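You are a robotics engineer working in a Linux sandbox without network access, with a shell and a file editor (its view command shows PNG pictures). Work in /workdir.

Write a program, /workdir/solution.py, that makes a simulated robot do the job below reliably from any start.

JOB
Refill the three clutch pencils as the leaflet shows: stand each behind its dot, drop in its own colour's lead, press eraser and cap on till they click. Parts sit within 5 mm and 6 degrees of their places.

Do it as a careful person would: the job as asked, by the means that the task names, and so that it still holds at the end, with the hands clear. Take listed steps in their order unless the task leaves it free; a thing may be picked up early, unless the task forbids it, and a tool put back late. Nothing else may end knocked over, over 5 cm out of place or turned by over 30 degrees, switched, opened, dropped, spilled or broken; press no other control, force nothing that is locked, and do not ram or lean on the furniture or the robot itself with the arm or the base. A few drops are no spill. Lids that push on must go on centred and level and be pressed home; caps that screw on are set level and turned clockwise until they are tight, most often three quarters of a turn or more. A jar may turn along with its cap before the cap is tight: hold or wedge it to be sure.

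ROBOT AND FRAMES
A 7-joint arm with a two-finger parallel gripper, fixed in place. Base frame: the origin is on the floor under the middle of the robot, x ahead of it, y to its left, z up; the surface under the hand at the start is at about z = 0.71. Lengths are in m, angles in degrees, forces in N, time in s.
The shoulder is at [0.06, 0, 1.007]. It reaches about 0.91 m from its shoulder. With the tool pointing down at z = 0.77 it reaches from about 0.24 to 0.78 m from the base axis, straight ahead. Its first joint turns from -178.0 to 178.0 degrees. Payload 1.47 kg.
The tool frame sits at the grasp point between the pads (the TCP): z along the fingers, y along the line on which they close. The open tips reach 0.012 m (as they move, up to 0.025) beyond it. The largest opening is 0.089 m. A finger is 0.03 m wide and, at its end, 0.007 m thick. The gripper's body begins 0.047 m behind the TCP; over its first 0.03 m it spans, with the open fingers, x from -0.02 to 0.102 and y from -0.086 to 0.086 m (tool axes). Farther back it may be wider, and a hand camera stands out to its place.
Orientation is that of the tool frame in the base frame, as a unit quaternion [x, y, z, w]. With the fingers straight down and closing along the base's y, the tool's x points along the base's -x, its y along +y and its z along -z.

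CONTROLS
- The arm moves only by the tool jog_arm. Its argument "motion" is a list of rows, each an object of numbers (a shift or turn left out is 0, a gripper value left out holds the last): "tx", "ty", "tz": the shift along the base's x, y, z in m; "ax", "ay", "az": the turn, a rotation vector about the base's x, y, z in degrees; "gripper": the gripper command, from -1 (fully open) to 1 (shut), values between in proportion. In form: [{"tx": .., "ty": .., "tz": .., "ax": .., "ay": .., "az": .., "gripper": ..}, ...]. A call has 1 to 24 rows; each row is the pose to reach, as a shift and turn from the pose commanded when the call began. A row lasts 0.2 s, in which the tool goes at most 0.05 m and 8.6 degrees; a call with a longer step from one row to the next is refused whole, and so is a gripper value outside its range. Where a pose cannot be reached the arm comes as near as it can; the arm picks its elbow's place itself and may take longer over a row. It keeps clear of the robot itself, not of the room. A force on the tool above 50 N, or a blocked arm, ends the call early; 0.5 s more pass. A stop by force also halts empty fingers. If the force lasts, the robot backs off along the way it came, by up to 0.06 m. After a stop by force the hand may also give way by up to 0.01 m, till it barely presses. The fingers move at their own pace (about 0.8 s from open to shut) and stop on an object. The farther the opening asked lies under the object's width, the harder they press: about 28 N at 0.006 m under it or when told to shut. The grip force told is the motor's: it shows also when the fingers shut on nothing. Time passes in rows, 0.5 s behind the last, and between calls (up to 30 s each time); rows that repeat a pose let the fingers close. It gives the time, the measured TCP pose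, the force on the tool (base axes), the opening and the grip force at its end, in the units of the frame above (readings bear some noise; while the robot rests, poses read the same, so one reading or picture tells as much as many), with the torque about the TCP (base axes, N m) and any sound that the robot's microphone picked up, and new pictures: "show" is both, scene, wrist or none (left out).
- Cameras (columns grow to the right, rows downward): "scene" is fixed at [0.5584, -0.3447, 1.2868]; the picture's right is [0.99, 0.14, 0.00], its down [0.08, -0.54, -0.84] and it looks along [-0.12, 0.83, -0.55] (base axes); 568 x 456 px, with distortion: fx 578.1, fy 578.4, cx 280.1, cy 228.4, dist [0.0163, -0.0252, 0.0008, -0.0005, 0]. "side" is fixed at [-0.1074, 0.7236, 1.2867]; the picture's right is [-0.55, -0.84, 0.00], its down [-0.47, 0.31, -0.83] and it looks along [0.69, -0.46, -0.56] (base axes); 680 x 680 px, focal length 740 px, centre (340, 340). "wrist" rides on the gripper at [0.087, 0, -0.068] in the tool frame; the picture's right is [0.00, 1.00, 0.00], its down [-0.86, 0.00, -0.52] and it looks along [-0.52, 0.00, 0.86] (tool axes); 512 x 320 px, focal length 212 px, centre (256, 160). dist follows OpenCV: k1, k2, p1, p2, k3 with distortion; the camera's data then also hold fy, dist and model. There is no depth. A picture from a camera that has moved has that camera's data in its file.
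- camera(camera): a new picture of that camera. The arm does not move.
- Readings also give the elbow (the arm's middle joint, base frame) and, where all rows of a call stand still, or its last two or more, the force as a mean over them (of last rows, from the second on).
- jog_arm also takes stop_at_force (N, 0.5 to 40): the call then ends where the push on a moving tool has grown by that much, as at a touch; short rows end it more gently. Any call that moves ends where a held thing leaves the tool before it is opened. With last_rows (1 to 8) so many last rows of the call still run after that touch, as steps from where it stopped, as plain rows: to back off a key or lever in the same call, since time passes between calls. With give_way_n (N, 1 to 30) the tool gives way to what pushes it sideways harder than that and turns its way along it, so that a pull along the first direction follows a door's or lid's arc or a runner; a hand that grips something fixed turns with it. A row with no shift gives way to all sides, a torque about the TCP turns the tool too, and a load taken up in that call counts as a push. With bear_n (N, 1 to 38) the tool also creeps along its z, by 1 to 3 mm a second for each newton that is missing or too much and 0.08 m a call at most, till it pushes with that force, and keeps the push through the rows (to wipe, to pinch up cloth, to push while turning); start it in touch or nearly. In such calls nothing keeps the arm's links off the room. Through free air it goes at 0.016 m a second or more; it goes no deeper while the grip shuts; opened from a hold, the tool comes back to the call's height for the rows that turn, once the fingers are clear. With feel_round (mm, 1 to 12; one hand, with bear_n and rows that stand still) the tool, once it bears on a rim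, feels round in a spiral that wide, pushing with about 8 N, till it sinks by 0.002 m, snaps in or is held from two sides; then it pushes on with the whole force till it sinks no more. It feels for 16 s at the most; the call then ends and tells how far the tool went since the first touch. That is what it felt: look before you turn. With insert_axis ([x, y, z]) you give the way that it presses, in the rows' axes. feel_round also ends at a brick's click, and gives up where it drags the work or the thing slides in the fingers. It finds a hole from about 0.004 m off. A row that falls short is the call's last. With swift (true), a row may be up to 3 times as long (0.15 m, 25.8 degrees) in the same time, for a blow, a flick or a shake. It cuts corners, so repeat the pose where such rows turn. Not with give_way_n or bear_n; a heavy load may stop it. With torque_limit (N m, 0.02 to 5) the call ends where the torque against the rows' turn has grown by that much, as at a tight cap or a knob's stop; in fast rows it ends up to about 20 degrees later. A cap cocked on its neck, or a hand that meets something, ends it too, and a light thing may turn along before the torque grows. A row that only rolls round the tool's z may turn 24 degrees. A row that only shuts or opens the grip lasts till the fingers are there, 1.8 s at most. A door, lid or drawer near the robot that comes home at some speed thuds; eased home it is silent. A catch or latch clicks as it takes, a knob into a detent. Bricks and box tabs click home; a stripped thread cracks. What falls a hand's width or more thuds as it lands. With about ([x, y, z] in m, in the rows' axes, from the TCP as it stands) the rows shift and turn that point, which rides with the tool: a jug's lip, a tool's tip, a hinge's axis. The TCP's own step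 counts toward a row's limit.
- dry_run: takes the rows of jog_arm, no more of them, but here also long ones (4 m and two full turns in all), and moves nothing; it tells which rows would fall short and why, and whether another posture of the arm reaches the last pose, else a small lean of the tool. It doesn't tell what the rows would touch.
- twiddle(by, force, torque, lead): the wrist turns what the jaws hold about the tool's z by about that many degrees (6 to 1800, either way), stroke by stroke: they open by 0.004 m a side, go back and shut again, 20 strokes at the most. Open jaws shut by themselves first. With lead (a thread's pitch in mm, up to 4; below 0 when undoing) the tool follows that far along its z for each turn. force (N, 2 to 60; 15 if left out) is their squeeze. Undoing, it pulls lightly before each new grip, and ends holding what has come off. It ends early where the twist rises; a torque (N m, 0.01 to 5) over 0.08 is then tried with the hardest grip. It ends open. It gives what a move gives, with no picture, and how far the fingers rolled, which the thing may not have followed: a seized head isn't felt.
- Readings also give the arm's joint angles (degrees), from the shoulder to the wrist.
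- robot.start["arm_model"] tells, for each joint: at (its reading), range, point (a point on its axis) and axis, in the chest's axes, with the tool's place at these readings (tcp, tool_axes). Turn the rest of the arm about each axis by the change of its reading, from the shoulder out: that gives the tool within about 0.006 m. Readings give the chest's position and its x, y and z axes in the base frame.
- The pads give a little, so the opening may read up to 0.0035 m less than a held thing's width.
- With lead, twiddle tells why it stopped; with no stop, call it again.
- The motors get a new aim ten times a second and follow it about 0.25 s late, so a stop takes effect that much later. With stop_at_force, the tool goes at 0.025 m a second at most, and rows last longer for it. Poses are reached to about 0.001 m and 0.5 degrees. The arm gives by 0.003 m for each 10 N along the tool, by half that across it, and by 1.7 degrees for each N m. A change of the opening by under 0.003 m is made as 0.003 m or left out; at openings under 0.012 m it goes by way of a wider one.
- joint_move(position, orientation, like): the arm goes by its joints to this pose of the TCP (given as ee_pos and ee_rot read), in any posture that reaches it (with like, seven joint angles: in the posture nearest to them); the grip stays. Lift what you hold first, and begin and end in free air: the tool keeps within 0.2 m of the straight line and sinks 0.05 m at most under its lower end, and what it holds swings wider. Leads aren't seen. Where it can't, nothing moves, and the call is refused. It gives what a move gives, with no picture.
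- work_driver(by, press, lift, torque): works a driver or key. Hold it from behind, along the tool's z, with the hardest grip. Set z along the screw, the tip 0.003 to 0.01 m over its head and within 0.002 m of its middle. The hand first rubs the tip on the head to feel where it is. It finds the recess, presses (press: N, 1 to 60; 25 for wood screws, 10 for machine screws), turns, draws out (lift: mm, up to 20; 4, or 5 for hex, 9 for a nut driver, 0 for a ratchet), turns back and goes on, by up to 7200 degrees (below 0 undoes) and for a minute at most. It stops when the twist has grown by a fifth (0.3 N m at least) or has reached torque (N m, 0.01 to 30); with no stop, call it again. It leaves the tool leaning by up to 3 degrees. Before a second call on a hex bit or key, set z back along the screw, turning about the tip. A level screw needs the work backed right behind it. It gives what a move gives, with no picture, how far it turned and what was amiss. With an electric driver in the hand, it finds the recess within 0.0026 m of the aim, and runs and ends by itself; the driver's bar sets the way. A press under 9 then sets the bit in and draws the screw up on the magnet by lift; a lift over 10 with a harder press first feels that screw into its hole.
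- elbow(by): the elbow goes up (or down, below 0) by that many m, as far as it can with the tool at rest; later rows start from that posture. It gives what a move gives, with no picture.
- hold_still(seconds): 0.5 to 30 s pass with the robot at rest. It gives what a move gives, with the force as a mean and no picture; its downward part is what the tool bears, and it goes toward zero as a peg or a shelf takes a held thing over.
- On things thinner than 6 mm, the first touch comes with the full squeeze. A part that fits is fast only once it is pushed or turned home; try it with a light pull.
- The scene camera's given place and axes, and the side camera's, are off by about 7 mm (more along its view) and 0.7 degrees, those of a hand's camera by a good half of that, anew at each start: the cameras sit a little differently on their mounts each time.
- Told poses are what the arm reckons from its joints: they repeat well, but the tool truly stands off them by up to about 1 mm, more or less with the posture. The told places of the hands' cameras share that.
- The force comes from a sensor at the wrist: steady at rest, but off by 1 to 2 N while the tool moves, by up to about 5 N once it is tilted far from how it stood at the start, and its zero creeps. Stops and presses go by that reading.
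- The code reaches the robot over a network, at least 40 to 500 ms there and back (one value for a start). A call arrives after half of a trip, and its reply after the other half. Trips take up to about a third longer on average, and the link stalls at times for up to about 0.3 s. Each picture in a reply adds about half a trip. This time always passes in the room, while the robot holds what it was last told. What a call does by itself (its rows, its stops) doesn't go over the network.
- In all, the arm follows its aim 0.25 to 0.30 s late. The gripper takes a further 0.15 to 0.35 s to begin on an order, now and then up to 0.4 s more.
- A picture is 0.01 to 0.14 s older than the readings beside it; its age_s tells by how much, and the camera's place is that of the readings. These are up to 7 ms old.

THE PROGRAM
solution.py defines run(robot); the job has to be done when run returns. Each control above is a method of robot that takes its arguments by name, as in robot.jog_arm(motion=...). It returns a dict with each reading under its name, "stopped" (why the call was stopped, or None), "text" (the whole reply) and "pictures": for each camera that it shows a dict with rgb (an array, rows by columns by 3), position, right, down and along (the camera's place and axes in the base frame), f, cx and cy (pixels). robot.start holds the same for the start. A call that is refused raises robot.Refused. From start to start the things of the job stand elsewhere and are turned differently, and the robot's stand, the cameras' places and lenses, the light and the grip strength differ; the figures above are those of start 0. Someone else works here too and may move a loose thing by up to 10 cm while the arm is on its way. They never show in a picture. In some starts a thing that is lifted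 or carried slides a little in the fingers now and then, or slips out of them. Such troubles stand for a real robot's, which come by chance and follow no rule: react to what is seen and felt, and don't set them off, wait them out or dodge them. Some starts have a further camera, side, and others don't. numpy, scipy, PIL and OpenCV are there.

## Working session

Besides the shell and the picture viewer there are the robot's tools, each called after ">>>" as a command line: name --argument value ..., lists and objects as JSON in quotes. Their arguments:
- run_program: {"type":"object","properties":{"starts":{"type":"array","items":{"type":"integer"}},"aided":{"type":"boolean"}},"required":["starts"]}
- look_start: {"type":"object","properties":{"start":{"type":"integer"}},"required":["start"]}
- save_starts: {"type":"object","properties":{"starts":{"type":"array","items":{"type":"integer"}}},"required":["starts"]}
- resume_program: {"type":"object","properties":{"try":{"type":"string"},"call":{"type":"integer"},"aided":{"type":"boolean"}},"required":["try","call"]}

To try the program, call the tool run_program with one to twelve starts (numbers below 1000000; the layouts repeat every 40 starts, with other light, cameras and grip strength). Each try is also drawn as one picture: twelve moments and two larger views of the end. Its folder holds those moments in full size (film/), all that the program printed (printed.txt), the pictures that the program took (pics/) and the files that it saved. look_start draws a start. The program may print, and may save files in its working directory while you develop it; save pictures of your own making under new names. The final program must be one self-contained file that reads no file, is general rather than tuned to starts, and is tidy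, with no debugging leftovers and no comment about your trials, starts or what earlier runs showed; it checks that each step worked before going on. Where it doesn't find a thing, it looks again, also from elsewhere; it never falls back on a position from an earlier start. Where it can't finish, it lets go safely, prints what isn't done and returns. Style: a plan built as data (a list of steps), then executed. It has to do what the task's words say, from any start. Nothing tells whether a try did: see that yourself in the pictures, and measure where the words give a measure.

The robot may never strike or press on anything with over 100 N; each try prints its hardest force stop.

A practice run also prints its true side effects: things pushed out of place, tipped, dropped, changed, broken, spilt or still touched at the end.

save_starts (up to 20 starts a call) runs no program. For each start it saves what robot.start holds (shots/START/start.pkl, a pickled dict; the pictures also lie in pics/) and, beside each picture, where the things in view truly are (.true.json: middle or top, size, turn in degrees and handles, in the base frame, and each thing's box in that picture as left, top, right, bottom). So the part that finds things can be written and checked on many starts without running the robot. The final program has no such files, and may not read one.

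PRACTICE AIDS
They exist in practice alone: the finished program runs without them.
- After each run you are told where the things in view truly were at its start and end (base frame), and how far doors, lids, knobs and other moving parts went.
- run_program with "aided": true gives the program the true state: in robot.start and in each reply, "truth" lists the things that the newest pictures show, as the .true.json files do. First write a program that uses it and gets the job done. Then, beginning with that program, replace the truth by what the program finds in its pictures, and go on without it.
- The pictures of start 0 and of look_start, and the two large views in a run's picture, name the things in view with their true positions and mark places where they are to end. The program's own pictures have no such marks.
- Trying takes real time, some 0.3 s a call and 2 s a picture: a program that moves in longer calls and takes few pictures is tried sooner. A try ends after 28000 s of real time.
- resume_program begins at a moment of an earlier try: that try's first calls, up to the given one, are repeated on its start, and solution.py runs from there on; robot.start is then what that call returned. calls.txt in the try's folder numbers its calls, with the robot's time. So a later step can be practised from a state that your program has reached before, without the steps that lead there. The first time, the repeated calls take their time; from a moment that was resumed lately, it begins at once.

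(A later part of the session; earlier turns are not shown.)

```bash
cd /workdir && cat src/e_views.py src/e_vision.py
```

```text
from d_arm import *


# --------------------------------------------------------------------------- pictures

# Each paint's hue and its spread in degrees, and the saturations at which it begins to count and counts fully.
HUES = {"pink": (340, 20, 0.12, 0.30), "blue": (218, 20, 0.10, 0.28), "green": (118, 42, 0.14, 0.32),
        "teal": (180, 24, 0.10, 0.25), "wood": (30, 16, 0.25, 0.45)}


def ramp(value, low, high):
    return np.clip((value - low) / (high - low), 0.0, 1.0)


def sample(image, pixels):
    """The image's values between its pixels."""
    flat = np.asarray(pixels, np.float32).reshape(-1, 2)
    values = cv2.remap(image, flat[:, None, 0], flat[:, None, 1], cv2.INTER_LINEAR, borderMode=cv2.BORDER_REPLICATE)
    return values.reshape(pixels.shape[:-1] + image.shape[2:])


class Camera:
    """The hand's camera: its lens, its pose in the tool frame and its colour cast."""

    def __init__(self, start):
        picture = start["pictures"]["wrist"]
        told = Pose(np.array(picture["position"]), np.column_stack([picture[k] for k in ("right", "down", "along")]))
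        self.mount = self.told_mount = tool_pose(start).seeing(told)
        self.focal, self.centre = picture["f"], np.array([picture["cx"], picture["cy"]]) - 0.5
        self.size = picture["rgb"].shape[1::-1]
        pixels = np.stack(np.meshgrid(*map(np.arange, self.size)), -1)
        self.rays = np.dstack([(pixels - self.centre) / self.focal, np.ones(pixels.shape[:2])])
        self.gains = np.array([0.96, 0.985, 1.06])

    def pixels(self, local):
        return local[..., :2] / np.maximum(local[..., 2:], 1e-3) * self.focal + self.centre


class View:
    """A picture, with the pose and the opening that the hand had, and the part that it held (in the tool frame)."""

    def __init__(self, camera, raw, tool, opening, held=None):
        self.camera, self.raw, self.tool, self.opening = camera, raw, tool, opening
        self.load = [held.posed(tool.carrying(held.pose))] if held else []
        self.rgb = (raw * camera.gains).astype(np.float32)
        self.maps, self.layers = {}, {}

    def from_tool(self):
        """The same picture, for fitting things in the tool frame."""
        return View(self.camera, self.raw, Pose(np.zeros(3), np.eye(3)), self.opening)

    @property
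    def pose(self):
        return self.tool.carrying(self.camera.mount)

    def project(self, points):
        return self.camera.pixels(self.pose.to_local(points))

    @cached_property
    def hsv(self):
        hue, saturation, value = cv2.split(cv2.cvtColor(cv2.GaussianBlur(self.rgb, (0, 0), 0.6), cv2.COLOR_RGB2HSV))
        return hue, saturation * value / (value + 6), value

    @cached_property
    def tones(self):
        """For edges of metal, and of things in shadow, which may be lighter or darker than what is behind them."""
        return 0.6 * np.log(cv2.GaussianBlur(self.rgb, (0, 0), 0.6) + 15)

    def shade(self, name):
        """How much each pixel looks like the named colour, from 0 to 1."""
        if name not in self.maps:
            hue, saturation, value = self.hsv
            if name in HUES:
                middle, spread, low, high = HUES[name]
                shade = ramp(np.abs(wrap(hue - middle)), 1.4 * spread, 0.7 * spread) * ramp(saturation, low, high)
            elif name == "paint":
                shade = np.max([self.shade(colour) for colour in COLOURS], 0)
            elif name == "other":
                shade = 1 - self.shade("wood")
            elif name == "brown":
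                table = hue[(self.shade("wood") > 0.9) & (saturation > 0.58)]
                shade = self.shade("wood") * ramp((np.median(table) if table.size else 35) - hue, 2, 10)
            elif name == "dark":
                shade = ramp(value / cv2.blur(value, (41, 41)), 0.85, 0.45) * ramp(saturation, 0.55, 0.35)
            else:
                shade = ramp(self.rgb[..., 2] / np.maximum(value, 0.5 * cv2.blur(value, (41, 41)) + 5), 0.5, 1.0)
                shade = shade * ramp(saturation, 0.5, 0.3)
            self.maps[name] = shade.astype(np.float32)
        return self.maps[name]

    def patches(self, pieces, pose, margin=0.0):
        """Windows of the picture round the pieces, and the depths at which their pixels meet them."""
        eye = pose.seeing(self.pose)
        for piece in pieces:
            corners = eye.to_local(piece.corners)
            pixels = self.camera.pixels(corners)
            pad = 2 + 2 * margin * self.camera.focal / max(corners[:, 2].min(), 0.02)
            low, high = (np.clip(p, 0, self.camera.size).astype(int) for p in (pixels.min(0) - pad, pixels.max(0) + pad))
            window = np.s_[low[1]:high[1], low[0]:high[0]]
            if corners[:, 2].max() > 0 and np.all(high > low):
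                yield window, piece.entry(eye.pos, self.camera.rays[window] @ eye.rot.T, margin).astype(np.float32)

    def render(self, patches):
        depth = np.full(self.raw.shape[:2], np.inf, np.float32)
        for window, patch in patches:
            np.minimum(depth[window], patch, out=depth[window])
        return depth

    def depth(self, things):
        """The depth at which each pixel meets the hand, its load or one of the things."""
        shapes = [("hand", hand_pieces(round(self.opening, 3))[:8], self.tool, 0.0)]
        shapes += [(thing, thing.pieces, thing.pose, 0.0 if thing.kind in FIXTURES else 1.5 * MM)
                   for thing in things + self.load]
        for key, pieces, pose, margin in shapes:
            known = self.layers.get(key)
            if known is None or known[0] is not pose or known[1] is not self.camera.mount:
                self.layers[key] = pose, self.camera.mount, list(self.patches(pieces, pose, margin))
        return self.render(patch for key, *_ in shapes for patch in self.layers[key][2])

    def sees(self, points, depth):
        """Which points lie in the picture with nothing in front of them."""
        local = self.pose.to_local(points)
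        pixels = np.rint(self.camera.pixels(local)).astype(int)
        inside = np.all((pixels >= 3) & (pixels < np.array(self.camera.size) - 3), -1) & (local[..., 2] > 0.03)
        pixels[~inside] = 0
        return inside & (local[..., 2] < depth[pixels[..., 1], pixels[..., 0]] + 2 * MM)
from e_views import *


# --------------------------------------------------------------------------- fitting shapes to pictures

@dataclass
class Slack:
    """How far a pose may be off: shifts in mm and turns in degrees, along and about some axes."""
    shifts: tuple
    turns: tuple
    axes: np.ndarray = field(default_factory=lambda: np.eye(3))

    def apply(self, pose, pivot, amounts):
        spin = Rotation.from_rotvec(self.axes @ np.radians(amounts[3:6] * self.turns)).as_matrix()
        return Pose(pivot + spin @ (pose.pos - pivot) + self.axes @ (amounts[:3] * self.shifts) * MM, spin @ pose.rot)


@dataclass
class Edges:
    """Points on a thing's outline in a view, and where the picture has the edge along the normal of each."""
    view: View
    points: np.ndarray
    normals: np.ndarray
    places: np.ndarray
    weights: np.ndarray

    def misses(self, pose, camera_pose):
        pixels = self.view.camera.pixels(camera_pose.to_local(pose.to_world(self.points)))
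        return np.sum(pixels * self.normals, 1) - self.places


def outline(view, thing, piece, depth):
    """The points of a piece's outline that show in the view, and their outward normals in the picture."""
    eye = thing.pose.seeing(view.pose)
    corners = eye.to_local(piece.corners)
    pixels = view.camera.pixels(corners)
    first = cv2.convexHull(pixels.astype(np.float32), returnPoints=False)[:, 0]
    second = np.roll(first, -1)
    sides = pixels[second] - pixels[first]
    ends = np.r_[0, np.cumsum(np.linalg.norm(sides, axis=1))]
    if corners[:, 2].min() < 0.02 or ends[-1] < 6:
        return np.empty((0, 3)), np.empty((0, 2))
    side, share = np.divmod(np.interp(np.arange(0.3, ends[-1], max(1.5, ends[-1] / 160)), ends, np.arange(len(ends))), 1)
    side = side.astype(int)
    points = piece.corners[first[side]] * (1 - share[:, None]) + piece.corners[second[side]] * share[:, None]
    normals = unit(sides[side, ::-1] * [1, -1])
    shown = view.sees(thing.pose.to_world(points), depth)
    rays = points - eye.pos
    beside = rays + np.c_[normals, np.zeros(len(side))] @ eye.rot.T * corners[:, 2].mean() * 1.5 / view.camera.focal
    for other in thing.pieces:
        if other is not piece:
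            shown &= other.entry(eye.pos, rays) > 0.995
            if other.colour == piece.colour:
                shown &= np.isinf(other.entry(eye.pos, beside))
    return points[shown], normals[shown]


def edge_offsets(view, colour, pixels, normals, reach):
    """How far outward of the pixels the colour ends, and how clearly."""
    steps = np.arange(-reach - 2, reach + 2.1, 0.5)
    image = view.tones if colour in ("any", "bore") else view.shade(colour)
    shade = sample(image, pixels[:, None] + steps[:, None] * normals[:, None])
    drop = np.lib.stride_tricks.sliding_window_view(shade, 9, 1) @ np.array([1, 1, 1, 1, 0, -1, -1, -1, -1]) / 4
    if image is view.tones:
        drop = np.abs(drop).max(-1) if colour == "any" else -drop.min(-1)
    best = np.argmax(drop * (1 - 0.5 * (steps[4:-4] / reach) ** 2), 1)
    offsets, clearness = steps[4:-4][best], drop[np.arange(len(best)), best]
    steps = np.arange(-3, 3.1, 0.5)
    rgb = sample(view.rgb, pixels[:, None] + (offsets[:, None] + steps)[..., None] * normals[:, None])
    ends = np.stack([rgb[:, 1:3].mean(1), rgb[:, -3:-1].mean(1)], 1)
    tie = 0.03 * np.sum(ends.mean(1) ** 2, 1)[:, None, None] + 1
    mix = np.linalg.solve(ends @ ends.transpose(0, 2, 1) + tie + 0.1 * np.eye(2), ends @ rgb.transpose(0, 2, 1) + tie)
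    inside = np.clip(mix[:, 0] / np.maximum(mix.sum(1), 0.2), 0, 1)[:, 3:-3]
    return offsets + 0.5 * np.sum(inside - 0.5, 1), ramp(clearness, 0.08, 0.4)


def find_edges(view, thing, others, reach):
    depth, found = view.depth(others), [(np.empty((0, 3)), np.empty((0, 2)), np.empty(0), np.empty(0))]
    for piece in thing.pieces:
        points, normals = outline(view, thing, piece, depth) if piece.colour else found[0][:2]
        if len(points):
            pixels = view.project(thing.pose.to_world(points))
            offsets, weights = edge_offsets(view, piece.colour, pixels, normals, reach)
            found.append((points, normals, np.sum(pixels * normals, 1) + offsets, weights))
    return Edges(view, *map(np.concatenate, zip(*found)))


def solve(misses, weights, amounts, tolerance):
    """Robust least squares; the amounts are in units of how large they are expected to be."""
    for share in (4, 2, 1, 1):
        miss = misses(amounts)
        slopes = np.array([misses(amounts + step) - miss for step in 1e-4 * np.eye(len(amounts))]) / 1e-4
        weighted = slopes * weights / (1 + (miss / (share * tolerance)) ** 2)
        amounts = amounts - np.linalg.solve(weighted @ slopes.T + np.eye(len(amounts)), weighted @ miss + amounts)
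    return amounts


def fit(thing, views, others, slack, reaches=(8, 5, 3, 2), pivot=None, trust=(1.0, 1.0)):
    """The thing moved till its outline lies on the pictures' edges, and the share of it that does.

    `trust` weighs the edges that face left or right, and those that face up or down, in the pictures.
    """
    start, pivot, amounts = thing.pose, thing.middle if pivot is None else pivot, np.zeros(7)
    eyes = [view.pose for view in views]
    for reach in reaches:
        edges = [find_edges(view, thing, others, reach) for view in views]
        weights = np.concatenate([e.weights for e in edges])

        def misses(amounts):
            pose = slack.apply(start, pivot, amounts)
            return np.concatenate([e.misses(pose, eye) for e, eye in zip(edges, eyes)]) + 0.1 * amounts[6]

        amounts = solve(misses, weights * (np.vstack([e.normals for e in edges]) ** 2 @ trust), amounts, 0.3 * reach)
        thing = thing.posed(slack.apply(start, pivot, amounts))
    return thing, float(np.sum(weights * np.exp(-misses(amounts) ** 2)) / (len(weights) + 3))


def likeness(thing, views, others):
    """How well a part's outline covers its colour in the views: what both cover as a share of what either does."""
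    colour, both, either = "white" if thing.kind == "eraser" else thing.colour, 0.0, 10.0
    for view in views:
        depth = view.render(view.patches([piece for piece in thing.pieces if piece.colour == colour], thing.pose))
        body, shown = np.isfinite(depth), depth < view.depth(others) + MM
        size = 2 * round(9 * MM * view.camera.focal / length(view.pose.pos - thing.middle)) + 1
        around = (cv2.dilate(shown.astype(np.uint8), np.ones((size, size))) > 0) & ~body
        around &= np.isinf(view.depth([other for other in others if other.kind not in ("rack", "rest")]))
        if shown.any() and around.any():
            ground = min(np.median(view.shade(colour)[around]) + 0.05, 0.4)
            inside, outside = (ramp(view.shade(colour)[pixels], ground, 0.8).sum() for pixels in (shown, around))
            both, either = both + inside, either + shown.sum() + outside
    return float(both / either)


# --------------------------------------------------------------------------- searching pictures

def probes(kind, colour):
    """Groups of points in a thing's frame: their weight, and the colour that they show (or don't, below 0)."""
    def grid(xs, ys, zs):
        return np.array(list(product(xs, ys, zs)), float) * MM

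    def rim(x, y, z):
        return np.vstack([grid((-x, x), np.linspace(-y, y, 5)[1:-1], [z]), grid(np.linspace(-x, x, 5)[1:-1], (-y, y), [z])])

    if kind == "stand":
        return [(0.4, "paint", grid((-50, 0, 50), [DOT_ROW], [56])), (0.2, "dark", grid((-50, 0, 50), [HOLE_ROW], [56])),
                (0.4, "white", grid((-75, -25, 25, 75), (-22, 22), [56])), (-0.4, "white", rim(105, 52, 56))]
    if kind == "rack":
        return [(0.5, "teal", grid((-45, 0, 45), [50], (24, 40))), (0.5, "brown", rim(68, 68, 11)),
                (-0.5, "brown", rim(86, 86, 11))]
    if kind == "leaflet":
        def board(xs, ups):
            return np.array([(x, up * LEAFLET_SLOPE - 96, up) for x in xs for up in ups]) * MM
        return [(1, "white", np.vstack([board(range(-200, 201, 50), [8]), board((-200, 200), (40, 80))])),
                (-0.5, "white", grid(range(-200, 201, 50), [-108], [0])), (-0.5, "white", board((-222, 222), (8, 40, 80)))]
    size, aside = LENGTH[kind] / MM, RADIUS[kind] / MM + 5
    first, last = {"pencil": (16, 106), "lead": (4, 91), "eraser": (2, 14), "cap": (4, 24)}[kind]
    along = np.linspace(first, last, 3 + (last - first) // 15)
    inside, outside = ("white", "other") if kind == "eraser" else (colour, colour)
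    return [(1, inside, grid([0], [0], along)), (-0.6, outside, grid((-aside, aside), [0], along)),
            (-0.4, outside, grid([0], [0], (-4, size + 4)))]


class Search:
    """Lays the views over each other on level planes, and slides things' probes across them."""

    def __init__(self, views, others, middle, reach, cell=2 * MM, blind=("leaflet",)):
        """The pixels that show things of the kinds `blind` are left out, whatever is in front of them."""
        self.views, self.depths, self.planes = views, [view.depth(others) for view in views], {}
        for view, depth in zip(views, self.depths):
            covered = np.isfinite(view.depth([thing for thing in others if thing.kind in blind]))
            depth[cv2.dilate(covered.astype(np.uint8), np.ones((5, 5))) > 0] = 0
        self.cell, self.corner, self.count = cell, np.array(middle[:2]) - reach, round(2 * reach / cell)

    def plane(self, colour, height):
        if (colour, height) not in self.planes:
            total = np.zeros((self.count, self.count, 2), np.float32)
            for view, depth in zip(self.views, self.depths):
                eye, camera = view.pose, view.camera
                away = (height - eye.pos[2]) / np.minimum(camera.rays @ eye.rot[2], -1e-6)
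                seen = ((away > 0) & (away < 1.5) & (away < depth + 2 * MM)).astype(np.float32)
                lens = np.array([[camera.focal, 0, camera.centre[0]], [0, camera.focal, camera.centre[1]], [0, 0, 1]])
                warp = lens @ np.column_stack([eye.rot[0] * self.cell, eye.rot[1] * self.cell,
                                               eye.to_local(np.r_[self.corner, height])])
                total += cv2.warpPerspective(np.dstack([seen * view.shade(colour), seen]), warp, total.shape[:2],
                                             flags=cv2.INTER_LINEAR | cv2.WARP_INVERSE_MAP)
            self.planes[colour, height] = total[..., 0] / (total[..., 1] + 0.3)
        return self.planes[colour, height]

    def find(self, kind, colour, poses, count=1):
        """The best places for the thing; it takes one of the poses, shifted level."""
        best, which = np.full((self.count, self.count), -1, np.float32), np.zeros((self.count, self.count), int)
        for index, pose in enumerate(poses):
            score = np.zeros_like(best)
            for weight, shade, points in probes(kind, colour):
                for x, y, z in pose.to_world(points):
                    i, j = round(y / self.cell), round(x / self.cell)
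                    if max(abs(i), abs(j)) < self.count:
                        part = self.plane(shade, round(z / 0.003) * 0.003)[max(i, 0):self.count + min(i, 0),
                                                                           max(j, 0):self.count + min(j, 0)]
                        score[max(-i, 0):, max(-j, 0):][:part.shape[0], :part.shape[1]] += weight / len(points) * part
            which[score > best] = index
            best = np.maximum(best, score)
        found, best = [], np.pad(best[8:-8, 8:-8], 8, constant_values=-1)
        for _ in range(count):
            i, j = np.unravel_index(np.argmax(best), best.shape)
            shift = np.r_[self.corner + np.array([j, i]) * self.cell, 0]
            found.append((float(best[i, j]), Thing(kind, colour, poses[which[i, j]].shifted(shift))))
            cv2.circle(best, (int(j), int(i)), round(0.012 / self.cell), -1, -1)
        return found


def calibrate(camera, views, stand):
    """Sets the camera's mount and colour cast by views of the stand; gives the stand and the typical miss in pixels."""
    edges = []
    for view in views:
        score, near = Search([view], [], stand.pose.pos, 0.13).find("stand", None, [Pose(UP * stand.pose.pos, stand.pose.rot)])[0]
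        near, share = fit(near, [view], [], Slack((5, 5, 5), (1, 1, 3)))
        if share > 0.5 and length(near.pose.pos - stand.pose.pos) < 0.03:
            edges.append(find_edges(view, near, [], 2))
    on_mount, on_table = Slack((6, 6, 6), (0.6, 0.6, 0.6)), Slack((10, 10, 3), (0.02, 0.02, 2))

    def poses(amounts):
        return (on_mount.apply(camera.told_mount, camera.told_mount.pos, amounts[:6]),
                on_table.apply(stand.pose, stand.pose.pos, amounts[6:]))

    def misses(amounts):
        mount, pose = poses(amounts)
        return np.concatenate([e.misses(pose, e.view.tool.carrying(mount)) for e in edges]) + 0.1 * amounts[12]

    if len(edges) < 4:
        return stand, math.inf
    weights, amounts = np.concatenate([e.weights for e in edges]), np.zeros(13)
    for tolerance in (3, 0.6):
        amounts = solve(misses, weights, amounts, tolerance)
    camera.mount, pose = poses(amounts)
    bare = pose.to_world(np.array(list(product((-70, -25, 25, 70), (-15, 20), [56]))) * MM)
    grey = np.median([sample(e.view.rgb, e.view.project(bare)) for e in edges], (0, 1))
    camera.gains = camera.gains * grey.mean() / grey
    return stand.posed(pose), float(np.median(np.abs(misses(amounts))))
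```

```bash
cd /workdir && cat src/e_world.py src/f_planner.py
```

```text
from e_vision import *


# --------------------------------------------------------------------------- the things on the table

TABLE = 0.71
WORK_AREA = np.array([0.45, 0.35, TABLE]), 0.6
ON_TABLE = Slack((8, 8, 0.5), (0.05, 0.05, 4))
LOOSE = Slack((5, 5, 0.5), (2.5, 2.5, 15))
SEATED = Slack((1, 1, 0.7), (2, 2, 0))


def lying_pose(kind, middle, yaw):
    return Pose(middle - heading(yaw) * LENGTH[kind] / 2, np.column_stack([heading(yaw + 90), UP, heading(yaw)]))


def nearest_views(views, point, others, count=4):
    seeing = [view for view in views if view.sees(point[None], view.depth(others))[0]]
    return sorted(seeing or views, key=lambda view: length(view.pose.pos - point))[:count]


def hollowness(view, cap):
    """Above 0 where the end at the cap's origin looks open: dark in the light that the paint absorbs, and rimmed."""
    out = unit(np.cross(cap.axis, np.cross(view.pose.pos - cap.middle, cap.axis)))

    def colour(heights, angles, radii):
        points = [cap.at(h * MM) + turn(cap.axis, a) @ out * r * MM for h, a, r in product(heights, angles, radii)]
        return np.median(sample(view.rgb, view.project(np.array(points))), 0) + 2

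    sides, absorbed = (75, 90, 105, 255, 270, 285), 1 if cap.colour == "pink" else 0
    dark = colour([0], range(0, 360, 30), (2, 3.5)) / colour((7, 12, 16, 21), (-30, -10, 10, 30), [7])
    rimmed = colour([0], sides, (2.5, 3.5)).sum() / colour([0], sides, [5.5]).sum()
    return math.log(0.2 / (dark[absorbed] * rimmed ** 2))


def right_way(thing, views, others):
    """Above 0 where a pencil's dark grip or a cap's mouth is at the end that its pose says, else below 0."""
    verdict = 0.0
    for way, sign in ((thing, 1), (thing.reversed(), -1)):
        if thing.kind == "pencil":
            grip, barrel = (pencil.pose.to_world(np.outer((0.03, 0.04, 0.05), UP)) for pencil in (way, way.reversed()))
            signs = [np.median(sample(view.hsv[2], view.project(barrel))) / (np.median(sample(view.hsv[2], view.project(grip))) + 1) - 1
                     for view in views if view.sees(np.vstack([grip, barrel]), view.depth(others)).all()]
        elif thing.kind == "cap":
            signs = [0.35 * hollowness(view, way) for view in views
                     if 0.4 < unit(way.middle - view.pose.pos) @ way.axis < 0.93
                     and view.sees(np.array([way.at(0), way.middle + UP * RADIUS["cap"]]), view.depth(others)).all()]
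        else:
            signs = []
        verdict += sign * np.clip(np.median(signs), -0.5, 0.5) if signs else 0.0
    return verdict


class Scene:
    """Where the things are, as the pictures have shown."""

    def __init__(self):
        self.things, self.table = [], TABLE
        self.dots, self.fitted = [], []

    def get(self, kind, colour=None):
        return next((thing for thing in self.things if (thing.kind, thing.colour) == (kind, colour)), None)

    def loose(self, kind, colour):
        return [thing for thing in self.without(*self.fitted) if (thing.kind, thing.colour) == (kind, colour)]

    def without(self, *things):
        return [thing for thing in self.things if thing not in things]

    def forget(self, *things):
        self.things = self.without(*things)

    def ground(self, point):
        """The height of the table or plate under the point."""
        heights = [self.table]
        for thing in self.things:
            if thing.kind in ("stand", "rack", "rest"):
                corners = thing.pieces[0].corners
                if np.all(np.abs(thing.pose.to_local(point)[:2]) < corners.max(0)[:2]):
                    heights.append(thing.pose.pos[2] + corners[:, 2].max())
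        return max(heights)

    def find_fixture(self, kind, views):
        others = [thing for thing in self.things if thing.kind in FIXTURES and thing.kind != kind]
        poses = [Pose(UP * self.table, turn(UP, yaw)) for yaw in range(0, 360, 4)]
        score, thing = Search(views, others, *WORK_AREA, 3 * MM).find(kind, None, poses)[0]
        thing, share = fit(thing, views, others, ON_TABLE)
        if score < 0.3 or share < 0.25:
            return False
        self.things = self.without(self.get(kind)) + [thing]
        return True

    def on_stand(self, hole, row=HOLE_ROW):
        return self.get("stand").pose.to_world(np.array([50 * (hole - 1), row, 56]) * MM)

    def read_dots(self, views):
        """Sets the colour of the dot in front of each hole; tells whether all three are plain to see."""
        dots = np.array([self.on_stand(hole, DOT_ROW) for hole in range(3)])
        seen = {colour: np.median([sample(view.shade(colour), view.project(dots)) for view in views], 0) for colour in COLOURS}
        self.dots = max(permutations(COLOURS), key=lambda order: sum(seen[c][hole] for hole, c in enumerate(order)))
        return all(seen[colour][hole] > 0.3 for hole, colour in enumerate(self.dots))

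    def add_rest(self):
        """The rest is under the pencils that lie well above the table."""
        pencils = [thing for thing in self.things if thing.kind == "pencil" and thing.middle[2] > self.table + 0.02]
        if pencils:
            nose = -unit(sum(pencil.axis * np.sign(pencil.axis @ pencils[0].axis) for pencil in pencils))
            middle = np.mean([pencil.at(66 * MM) for pencil in pencils], 0)
            self.things.append(Thing("rest", None, Pose(np.r_[middle[:2], self.table], turn(UP, bearing(nose)))))

    def clearings(self, views):
        """Points of the table, each with its distance from the table's edge and from things that aren't of the job."""
        search = Search(views, self.things, *WORK_AREA, 4 * MM)
        known = cv2.medianBlur((search.plane("wood", self.table) > 0.3).astype(np.uint8), 3)
        for thing in self.things:
            foot = cv2.convexHull(((thing.pose.to_world(thing.corners)[:, :2] - search.corner) / search.cell).astype(np.int32))
            cv2.polylines(cv2.fillConvexPoly(known, foot, 1), [foot], True, 1, 6)
        width = cv2.distanceTransform(known, cv2.DIST_L2, 5) * search.cell
        return [(np.r_[search.corner + np.array([j, i]) * search.cell, self.table], width[i, j])
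                for i, j in product(range(0, search.count, 6), repeat=2) if width[i, j] > 0.04]

    def resting_poses(self, kind):
        """The ways in which a loose part may rest: the height of the ground under it, and its poses."""
        def lying(level):
            step = {"pencil": 6, "lead": 4}.get(kind, 20)
            return [lying_pose(kind, UP * (level + RADIUS[kind]), yaw) for yaw in range(0, 180, step)]

        table, rack, rest, stand = self.table + np.array([0, 11, 6, 56]) * MM
        ways = [(level, lying(level)) for level in (table, rack, rest, stand)]
        if kind == "pencil":
            return [(None, lying(table + 21 * MM))] + ways
        if kind == "eraser":
            return ways[:3] + [(table, [Pose(UP * (table + LENGTH[kind]), np.diag([-1.0, 1.0, -1.0]))])]
        return ways if kind == "lead" else ways + [(level, [Pose(UP * level, np.eye(3))]) for level in (table, rack)]

    def bears(self, thing, level):
        """Whether the ground under the thing is at that level."""
        return level is None or any(abs(self.ground(thing.middle + 3 * MM * heading(a)) - level) < 3 * MM
                                    for a in range(0, 360, 60))

    def racked(self, kind, colour):
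        """A part of the kind in each of the rack's places for it."""
        y, z = {"lead": (50, 11), "eraser": (0, 5), "cap": (-50, 11)}[kind]
        return [Thing(kind, colour, Pose(self.get("rack").pose.to_world(np.array([x, y, z]) * MM), np.eye(3)))
                for x in (-45, 0, 45)]

    def places(self, kind, colour, views, others, middle, reach, cell, count):
        """The likeliest places of a loose part, best first, each with the best guesses of how it rests there."""
        search = Search(views, others, middle, reach, cell, ("leaflet", "stand") if kind == "eraser" else ("leaflet",))
        found, places = [], []
        for level, poses in self.resting_poses(kind):
            found += [(score, thing) for score, thing in search.find(kind, colour, poses, count)
                      if score > 0.25 and self.bears(thing, level)]
            if kind == "pencil" and any(score > 0.5 for score, _ in found):
                break
        if kind != "pencil":
            near = [thing for thing in self.racked(kind, colour) if length((thing.middle - middle)[:2]) < reach]
            found += [(1.0, thing) for thing in near if likeness(thing, views, others) > 0.25]
        for _, thing in sorted(found, key=lambda pair: -pair[0]):
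            place = next((p for p in places if length(p[0].middle - thing.middle) < 3 * MM + LENGTH[kind] / 2), None)
            if place:
                place.append(thing)
            else:
                places.append([thing])
        return [place[:4] for place in places[:count]]

    def judge(self, guesses, views, others, likely_axis=(0, 0, 0)):
        """The merit and the fitted pose of the guess that looks best, either way round."""
        results = []
        for guess in guesses:
            for way in (guess, guess.reversed()) if guess.lying or guess.kind == "cap" else (guess,):
                way, share = fit(way, views, others, LOOSE)
                merit = 0.3 * share + 0.7 * likeness(way, views, others)
                sense = right_way(way, views, others) + 0.2 * (min(way.axis[2], 0) + way.axis @ likely_axis)
                results.append((merit + 0.3 * sense, merit, way))
        return max(results, key=lambda result: result[0])[1:]

    def find_loose(self, kind, colour, views, count=1):
        """Adds up to that many parts of the kind that the views show."""
        places = self.places(kind, colour, views, self.things, *WORK_AREA, 2 * MM, 3 * count)
        judged = [self.judge(place, nearest_views(views, place[0].middle, self.things), self.things) for place in places]
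        log("  loose", kind, colour, *["%.2f %s z%.0f" % (m, (t.middle * 1000).round(), t.axis[2]) for m, t in judged if m > 0.3])  # dev
        self.things += [thing for merit, thing in sorted(judged, key=lambda pair: -pair[0])[:count] if merit > 0.4]

    def find_parts(self, kind, colour, views):
        """Adds the loose parts of the kind and colour that the views show; of erasers, the doubtful ones too."""
        if kind == "lead":
            tubes = self.racked(kind, colour)
            near = nearest_views(views, tubes[1].top, self.things)
            lead, share = max((fit(tube, near, self.things, SEATED) for tube in tubes), key=lambda pair: pair[1])
            if share > 0.35:
                return self.things.append(lead)
        return self.find_loose(kind, colour, views, 4 if kind == "eraser" else 1)

    def examine(self, thing, views, likely_axis):
        """Sets the pose of a loose part by close views; tells whether it is still there."""
        others = self.without(thing)
        places = self.places(thing.kind, thing.colour, views, others, thing.middle, LENGTH[thing.kind] / 2 + 0.03, MM, 1)
        merit, near = self.judge(places[0], views, others, likely_axis) if places else (0, None)
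        if merit > 0.45:
            thing.pose = near.pose
        log("  examine", thing, merit, thing.middle * 1000, "yaw %.0f z %.2f" % (bearing(thing.axis), thing.axis[2]), "rw", right_way(thing, views, others))  # dev
        return merit > 0.45
from e_world import *


# --------------------------------------------------------------------------- planning

BERTH = {"leaflet": 3 * MM, "backdrop": 12 * MM, "stand": 1.5 * MM, "rack": 0.3 * MM, "rest": 1.5 * MM,
         "pencil": 2 * MM, "lead": 3 * MM, "eraser": 0.5 * MM, "cap": 0.5 * MM}
# How much of each part may stay free below the fingertips, in mm, the best first.
FREE_END = {"pencil": (57, 52, 64, 75), "lead": (58, 50, 68), "eraser": (8.5,), "cap": (11.5, 8.5)}
# The leans of the hand for taking a lying and a standing part, and what each costs.
LYING_LEANS = {45: 0.0, 37: 0.2, 55: 0.4, 30: 0.5, 26: 1.0, 65: 1.2, 18: 2.0, -30: 1.6, -26: 1.8, -37: 2.0, -18: 2.2, -10: 2.6}
STANDING_LEANS = {15: 0.0, 0: 0.3, 30: 0.5, -15: 1.0, 45: 1.2}
FAILED = math.inf, None


def cheapest(options, judge, usual=0.6):
    """The lowest cost and the best result of judge(option) -> (extra cost, result) over (cost, option) pairs."""
    lowest, best = FAILED
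    for cost, option in sorted(options, key=lambda pair: pair[0]):
        if cost + usual >= lowest:
            break
        extra, result = judge(option)
        if cost + extra < lowest:
            lowest, best = cost + extra, result
    return lowest, best


def upright_lean(held):
    """The lean of the hand at which the part in it stands upright."""
    return math.degrees(math.atan2(held.axis[0], -held.axis[2]))


def fitting_holds(part, ground):
    """Costs and poses of the hand that take a part so that it can be set in, lower end first."""
    tip = fingertip(2 * RADIUS[part.kind])
    for rank, free in enumerate(np.array(FREE_END[part.kind]) * MM):
        if part.lying:
            for lean, cost in LYING_LEANS.items():
                way, slope = np.sign(lean), math.radians(abs(lean))
                height = max(free, (6.8 + 2.2 / math.tan(slope)) * MM)
                depth = min(part.at(height)[2] - ground - 0.3 * MM, 12 * MM)
                run = min(depth / math.sin(slope), 2 * FINGER_EDGE)
                outlet = way * (run - FINGER_EDGE), 0, tip - (depth - run * math.sin(slope)) / math.cos(slope)
                if height < LENGTH[part.kind] - 4.5 * MM:
                    yield cost + rank / 2, pose_with(outlet, part.at(height), hand_axes(bearing(-way * part.axis), lean))
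        elif part.axis[2] > 0:
            for side, (lean, cost), edge in product(range(0, 360, 15), STANDING_LEANS.items(), (0, -10, 10)):
                yield (cost + rank / 2 + abs(edge) / 40,
                       pose_with((edge * MM, 0, tip), part.at(free), hand_axes(side, lean)))


def spare_holds(part, ground, sides, outward):
    """Costs and poses of the hand that take a part anyhow, to lay it down elsewhere."""
    tilts = [(0, 0), (0, 4), (0, 8), (0, 12), (12, 0), (-12, 0), (25, 0), (-25, 0), (40, 0)]
    for side, (lean, tilt) in product(sides, tilts):
        rot = turn(heading(outward - 90), tilt) @ hand_axes(side, lean)
        skew = math.degrees(math.asin(min(abs(rot[:, 1] @ part.axis), 1.0)))
        if not part.lying:
            contacts = np.array([part.middle - UP * (LENGTH[part.kind] / 2 - 4 * MM)])
        elif skew > 45:
            contacts = np.array([part.at(0), part.top])
        else:
            contacts = np.array([part.at(12.5 * MM) if part.kind == "eraser" else part.middle])
        width = LENGTH[part.kind] if skew > 45 else 2 * RADIUS[part.kind]
        middle, tip = contacts.mean(0), fingertip(width)
        corners = np.array(list(product((-FINGER_EDGE, FINGER_EDGE), np.array([-1, 1]) * (width / 2 + 10 * MM), [tip])))
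        for edge in np.array((0, -6, 6, -9, 9, -11, 11, -12.5, 12.5, -14, 14) if part.lying else (-11,)) * MM:
            pose = pose_with((edge, 0, tip), middle, rot)
            pose.pos += rot[:, 2] * min((pose.to_world(corners)[:, 2].min() - ground - 0.3 * MM) / -rot[2, 2], 12 * MM)
            local = pose.to_local(contacts)
            margin = min(FINGER_EDGE - np.abs(local[:, 0]).max(), tip - local[:, 2].max())
            if margin > 0.3 * MM:
                yield 3 * math.exp(-margin / (1.5 * MM)) + min(skew, 90 - skew) / 25 + abs(lean) / 40 + tilt / 15, pose


@dataclass
class Station:
    """A pose to work in, with the fingers' opening; the hand comes down to it from a pose above everything."""
    pose: Pose
    opening: float
    above: Pose
    posture: np.ndarray


class Planner:
    """Finds poses and ways that keep the hand off the things of the scene."""

    def __init__(self, start, camera, scene):
        self.kinematics, self.camera, self.scene, self.shunned = Kinematics(start), camera, scene, []

    def outward(self, point):
        return bearing(point - self.kinematics.shoulder)

    def obstacles(self):
        leaflet = self.scene.get("leaflet")
        return self.scene.things + ([Thing("backdrop", None, leaflet.pose)] if leaflet else [])

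    @staticmethod
    def cloud(opening, held=None):
        hand = hand_cloud(round(opening, 3))
        return hand if held is None else np.vstack([hand, held.pose.to_world(held.corners)])

    def room(self, pose, cloud, ignore=()):
        """The free space between the hand and the things, less the berth that each is given."""
        points = pose.to_world(cloud)
        return min([thing.distance(points[points[:, 2] < thing.pose.pos[2] + thing.bounds[1, 2] + 0.03]) - BERTH[thing.kind]
                    for thing in self.obstacles() if thing not in ignore], default=0.03)

    def forearm_room(self, posture):
        elbow, wrist, _ = self.kinematics.forward(posture)
        line = np.linspace(elbow[0], wrist[0], 8)
        return min([line[:, 2].min() - self.scene.table - 0.08] +
                   [thing.distance(line, 0.2) - 0.075 for thing in self.obstacles()])

    def above(self, pose, cloud):
        """The pose raised till the hand and its load are over all that stands on the table, but for the leaflet."""
        lowest = pose.to_world(cloud)[:, 2].min()
        return pose.shifted(UP * max(0.0, self.scene.table + 0.175 - lowest))

    def station(self, pose, opening, held=None, ignore=(), room=0.0, floor=0.0):
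        """The cost of working in the pose, and its station."""
        if any(length(pose.pos - p.pos) < 0.04 and length(turn_vector(pose.rot @ p.rot.T)) < 20 for p in self.shunned):
            return FAILED
        hand = self.cloud(opening)
        if pose.to_world(hand)[:, 2].min() < self.scene.table + floor - 0.3 * MM:
            return FAILED
        free = self.room(pose, hand, ignore) - room
        if free < 0:
            return FAILED
        posture, strain = self.kinematics.posture(pose)
        if posture is None or strain > 6 or self.forearm_room(posture) < 0:
            return FAILED
        above = self.above(pose, self.cloud(opening, held))
        high_posture, high_strain = self.kinematics.posture(above, posture)
        if high_posture is None or np.abs(high_posture - posture).max() > 70:
            return FAILED
        return max(strain, high_strain) + 3 * math.exp(-free / (1.5 * MM)), Station(pose, opening, above, high_posture)

    def route(self, start, goal, cloud):
        """A clear way by the joints, as a list of postures: straight, or else with the arm drawn back and up."""
        back = np.array([0, -1.0, 0, 0, 0, 0, 0])
        ways = [[goal]] + [[(start + goal) / 2 + by * back, goal] for by in (10, 25)]
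        for way in ways + [[start + by * back, goal + by * back, goal] for by in (12, 25, 40)]:
            legs = zip([start] + way, way)
            path = np.vstack([np.linspace(a, b, int(np.abs(b - a).max() / 8) + 2)[1:] for a, b in legs])[:-1]
            poses = self.kinematics.forward(path)[2] if len(path) else []
            if all(p.to_world(cloud)[:, 2].min() > self.scene.table + 0.12 and self.room(p, cloud) > 8 * MM for p in poses):
                return way
        return []

    def hidden(self, pose, target):
        """Whether something else stands between the hand's camera and the target."""
        eye = pose.to_world(self.camera.mount.pos)
        return any(thing.distance(target[None]) > 3 * MM and thing.hides(eye, target[None], 2 * MM)[0]
                   for thing in self.scene.things)

    def viewpoint(self, target, side, height, distance, floor):
        """A station from which the camera sees the target, about from that bearing, elevation and distance."""
        grips = [hand_axes(s, lean) for s in range(0, 360, 20) for lean in (-30, -15, 0, 15, 30, 45, 60, 75)]
        cameras = np.array(grips) @ self.camera.mount.rot
        options = []
        for aside, higher in product((0, -20, 20, -45, 45, -80, 80, 180), (0, 15, -15, 30)):
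            elevation = math.radians(np.clip(height + higher, 25, 90))
            out = heading(side + aside) * math.cos(elevation) + UP * math.sin(elevation)
            x, y, z = (-out @ cameras).T
            off = (abs(aside) * math.cos(math.radians(height)) + abs(higher)) / 12.0
            for i in np.flatnonzero((np.abs(x) < 0.5 * z) & (y > -0.5 * z) & (y < 0.15 * z)):
                options += [(off + 3 * (x[i] ** 2 + (y[i] + 0.1) ** 2) + 6 * math.log(far),
                             (target + out * distance * far, grips[i])) for far in (1, 1.2, 1.5, 2, 2.6)]

        def judge(option):
            eye, rot = option
            cost, station = self.station(pose_with(self.camera.mount.pos, eye, rot), WIDE_OPEN, room=14 * MM, floor=floor)
            return cost + 6 * bool(station and self.hidden(station.pose, target)), station

        return cheapest(options, judge)[1]

    def setting(self, held, seat, ignore=()):
        """The cost and the station for holding the part upright with its lower end at the seat."""
        lean, opening = upright_lean(held), 2 * RADIUS[held.kind] + 12 * MM
        options = [(0.0, pose_with(held.pose.pos, seat, hand_axes(side, lean))) for side in range(0, 360, 15)]
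        return cheapest(options, lambda pose: self.station(pose, opening, held, ignore, floor=15 * MM))

    def grasp(self, part, pose):
        """The cost and the station for taking the part in that pose, with the fingers as wide as there is room."""
        spread = pose.to_local(part.pose.to_world(part.corners))[:, 1]
        options = [(cost, 2 * np.abs(spread).max() + spare * MM) for spare, cost in ((14, 0.0), (8, 0.5), (4.5, 1.5))]
        cost, station = cheapest(options, lambda opening: self.station(pose, opening, part.posed(pose.seeing(part.pose)), [part]))
        return cost + 2 * bool(station and self.hidden(pose.shifted(UP * 0.03), part.middle)), station

    def fitting_grasp(self, part, seat, ignore=()):
        """The best station for taking the part so that it can then be set in at the seat."""
        settings = {}

        def judge(pose):
            cost, station = self.grasp(part, pose)
            if station:
                held = part.posed(pose.seeing(part.pose))
                key = round(upright_lean(held) / 5), *np.round(held.pose.pos / (4 * MM))
                if key not in settings:
                    settings[key] = self.setting(held, seat, ignore)[0]
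                cost += settings[key]
            return cost, station

        return cheapest(fitting_holds(part, self.scene.ground(part.middle)), judge)[1]

    def spare_grasp(self, part):
        """The best station for taking the part across or along itself, or along the edge of a fixture beside it."""
        if not part.lying:
            sides = range(0, 360, 15)
        elif LENGTH[part.kind] > 0.04:
            sides = bearing(part.axis) + np.array([0, 180])
        else:
            beside = [thing for thing in self.scene.things if thing.kind in FIXTURES and thing.distance(part.middle[None]) < 0.025]
            lines = [part.axis] + [thing.pose.rot[:, 0] for thing in beside]
            sides = [bearing(line) + twist for line in lines for twist in (0, 90, 180, 270)]
        holds = spare_holds(part, self.scene.ground(part.middle), sides, self.outward(part.middle))
        return cheapest(holds, lambda pose: self.grasp(part, pose))[1]

    def parking(self, held, opening, clearings):
        """A station for laying the part down on bare table, where it is easy to take."""
        half, spots = LENGTH[held.kind] / 2, []
        for spot, width in clearings:
            free = min(thing.distance(spot[None] + UP * 4 * MM, 0.2) for thing in self.obstacles()) - half
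            cost = max(0.0, 0.1 + half - width) / 0.02 + max(0.0, 0.055 - free) / 0.015
            if free > 0.015:
                spots.append((cost + abs(length((spot - self.kinematics.shoulder)[:2]) - 0.54) / 0.1, spot))
        spots = sorted(spots, key=lambda pair: pair[0])[:40]
        level = upright_lean(held) - 90 * np.sign(upright_lean(held))
        cloud, options = self.cloud(opening, held), []
        for lean in (level, 0, 12, -12, 25, -25, 40, 55, 65):
            pose = Pose(np.zeros(3), hand_axes(0, lean))
            part, lowest = held.posed(pose.carrying(held.pose)), pose.to_world(cloud)[:, 2].min()
            awkward = (part.middle[2] - lowest - RADIUS[part.kind]) / (1.5 * MM) + 2 * abs(part.axis[2])
            for (cost, spot), aside in product(spots if part.lying else (), (0, 30, -30, 60, -60, 90, -90, 180)):
                spin = turn(UP, self.outward(spot) + aside - bearing(-part.axis))
                options.append((cost + awkward + abs(aside) / 50, Pose(spot - spin @ np.r_[part.middle[:2], lowest], spin @ pose.rot)))

        def judge(pose):
            cost, station = self.station(pose, opening + 8 * MM, held, room=8 * MM, floor=-2 * MM)
            if station:
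                part = held.posed(pose.carrying(held.pose))
                laid = lying_pose(part.kind, np.r_[part.middle[:2], self.scene.table + RADIUS[part.kind]], bearing(part.axis))
                holds = [hold for hold in fitting_holds(part.posed(laid), self.scene.table) if hold[0] < 1]
                cost += min(cheapest(holds, lambda hold: self.station(hold, 0.03, room=10 * MM, floor=-MM))[0], 8)
            return cost, station

        return cheapest(options, judge, 1.2)[1]
```

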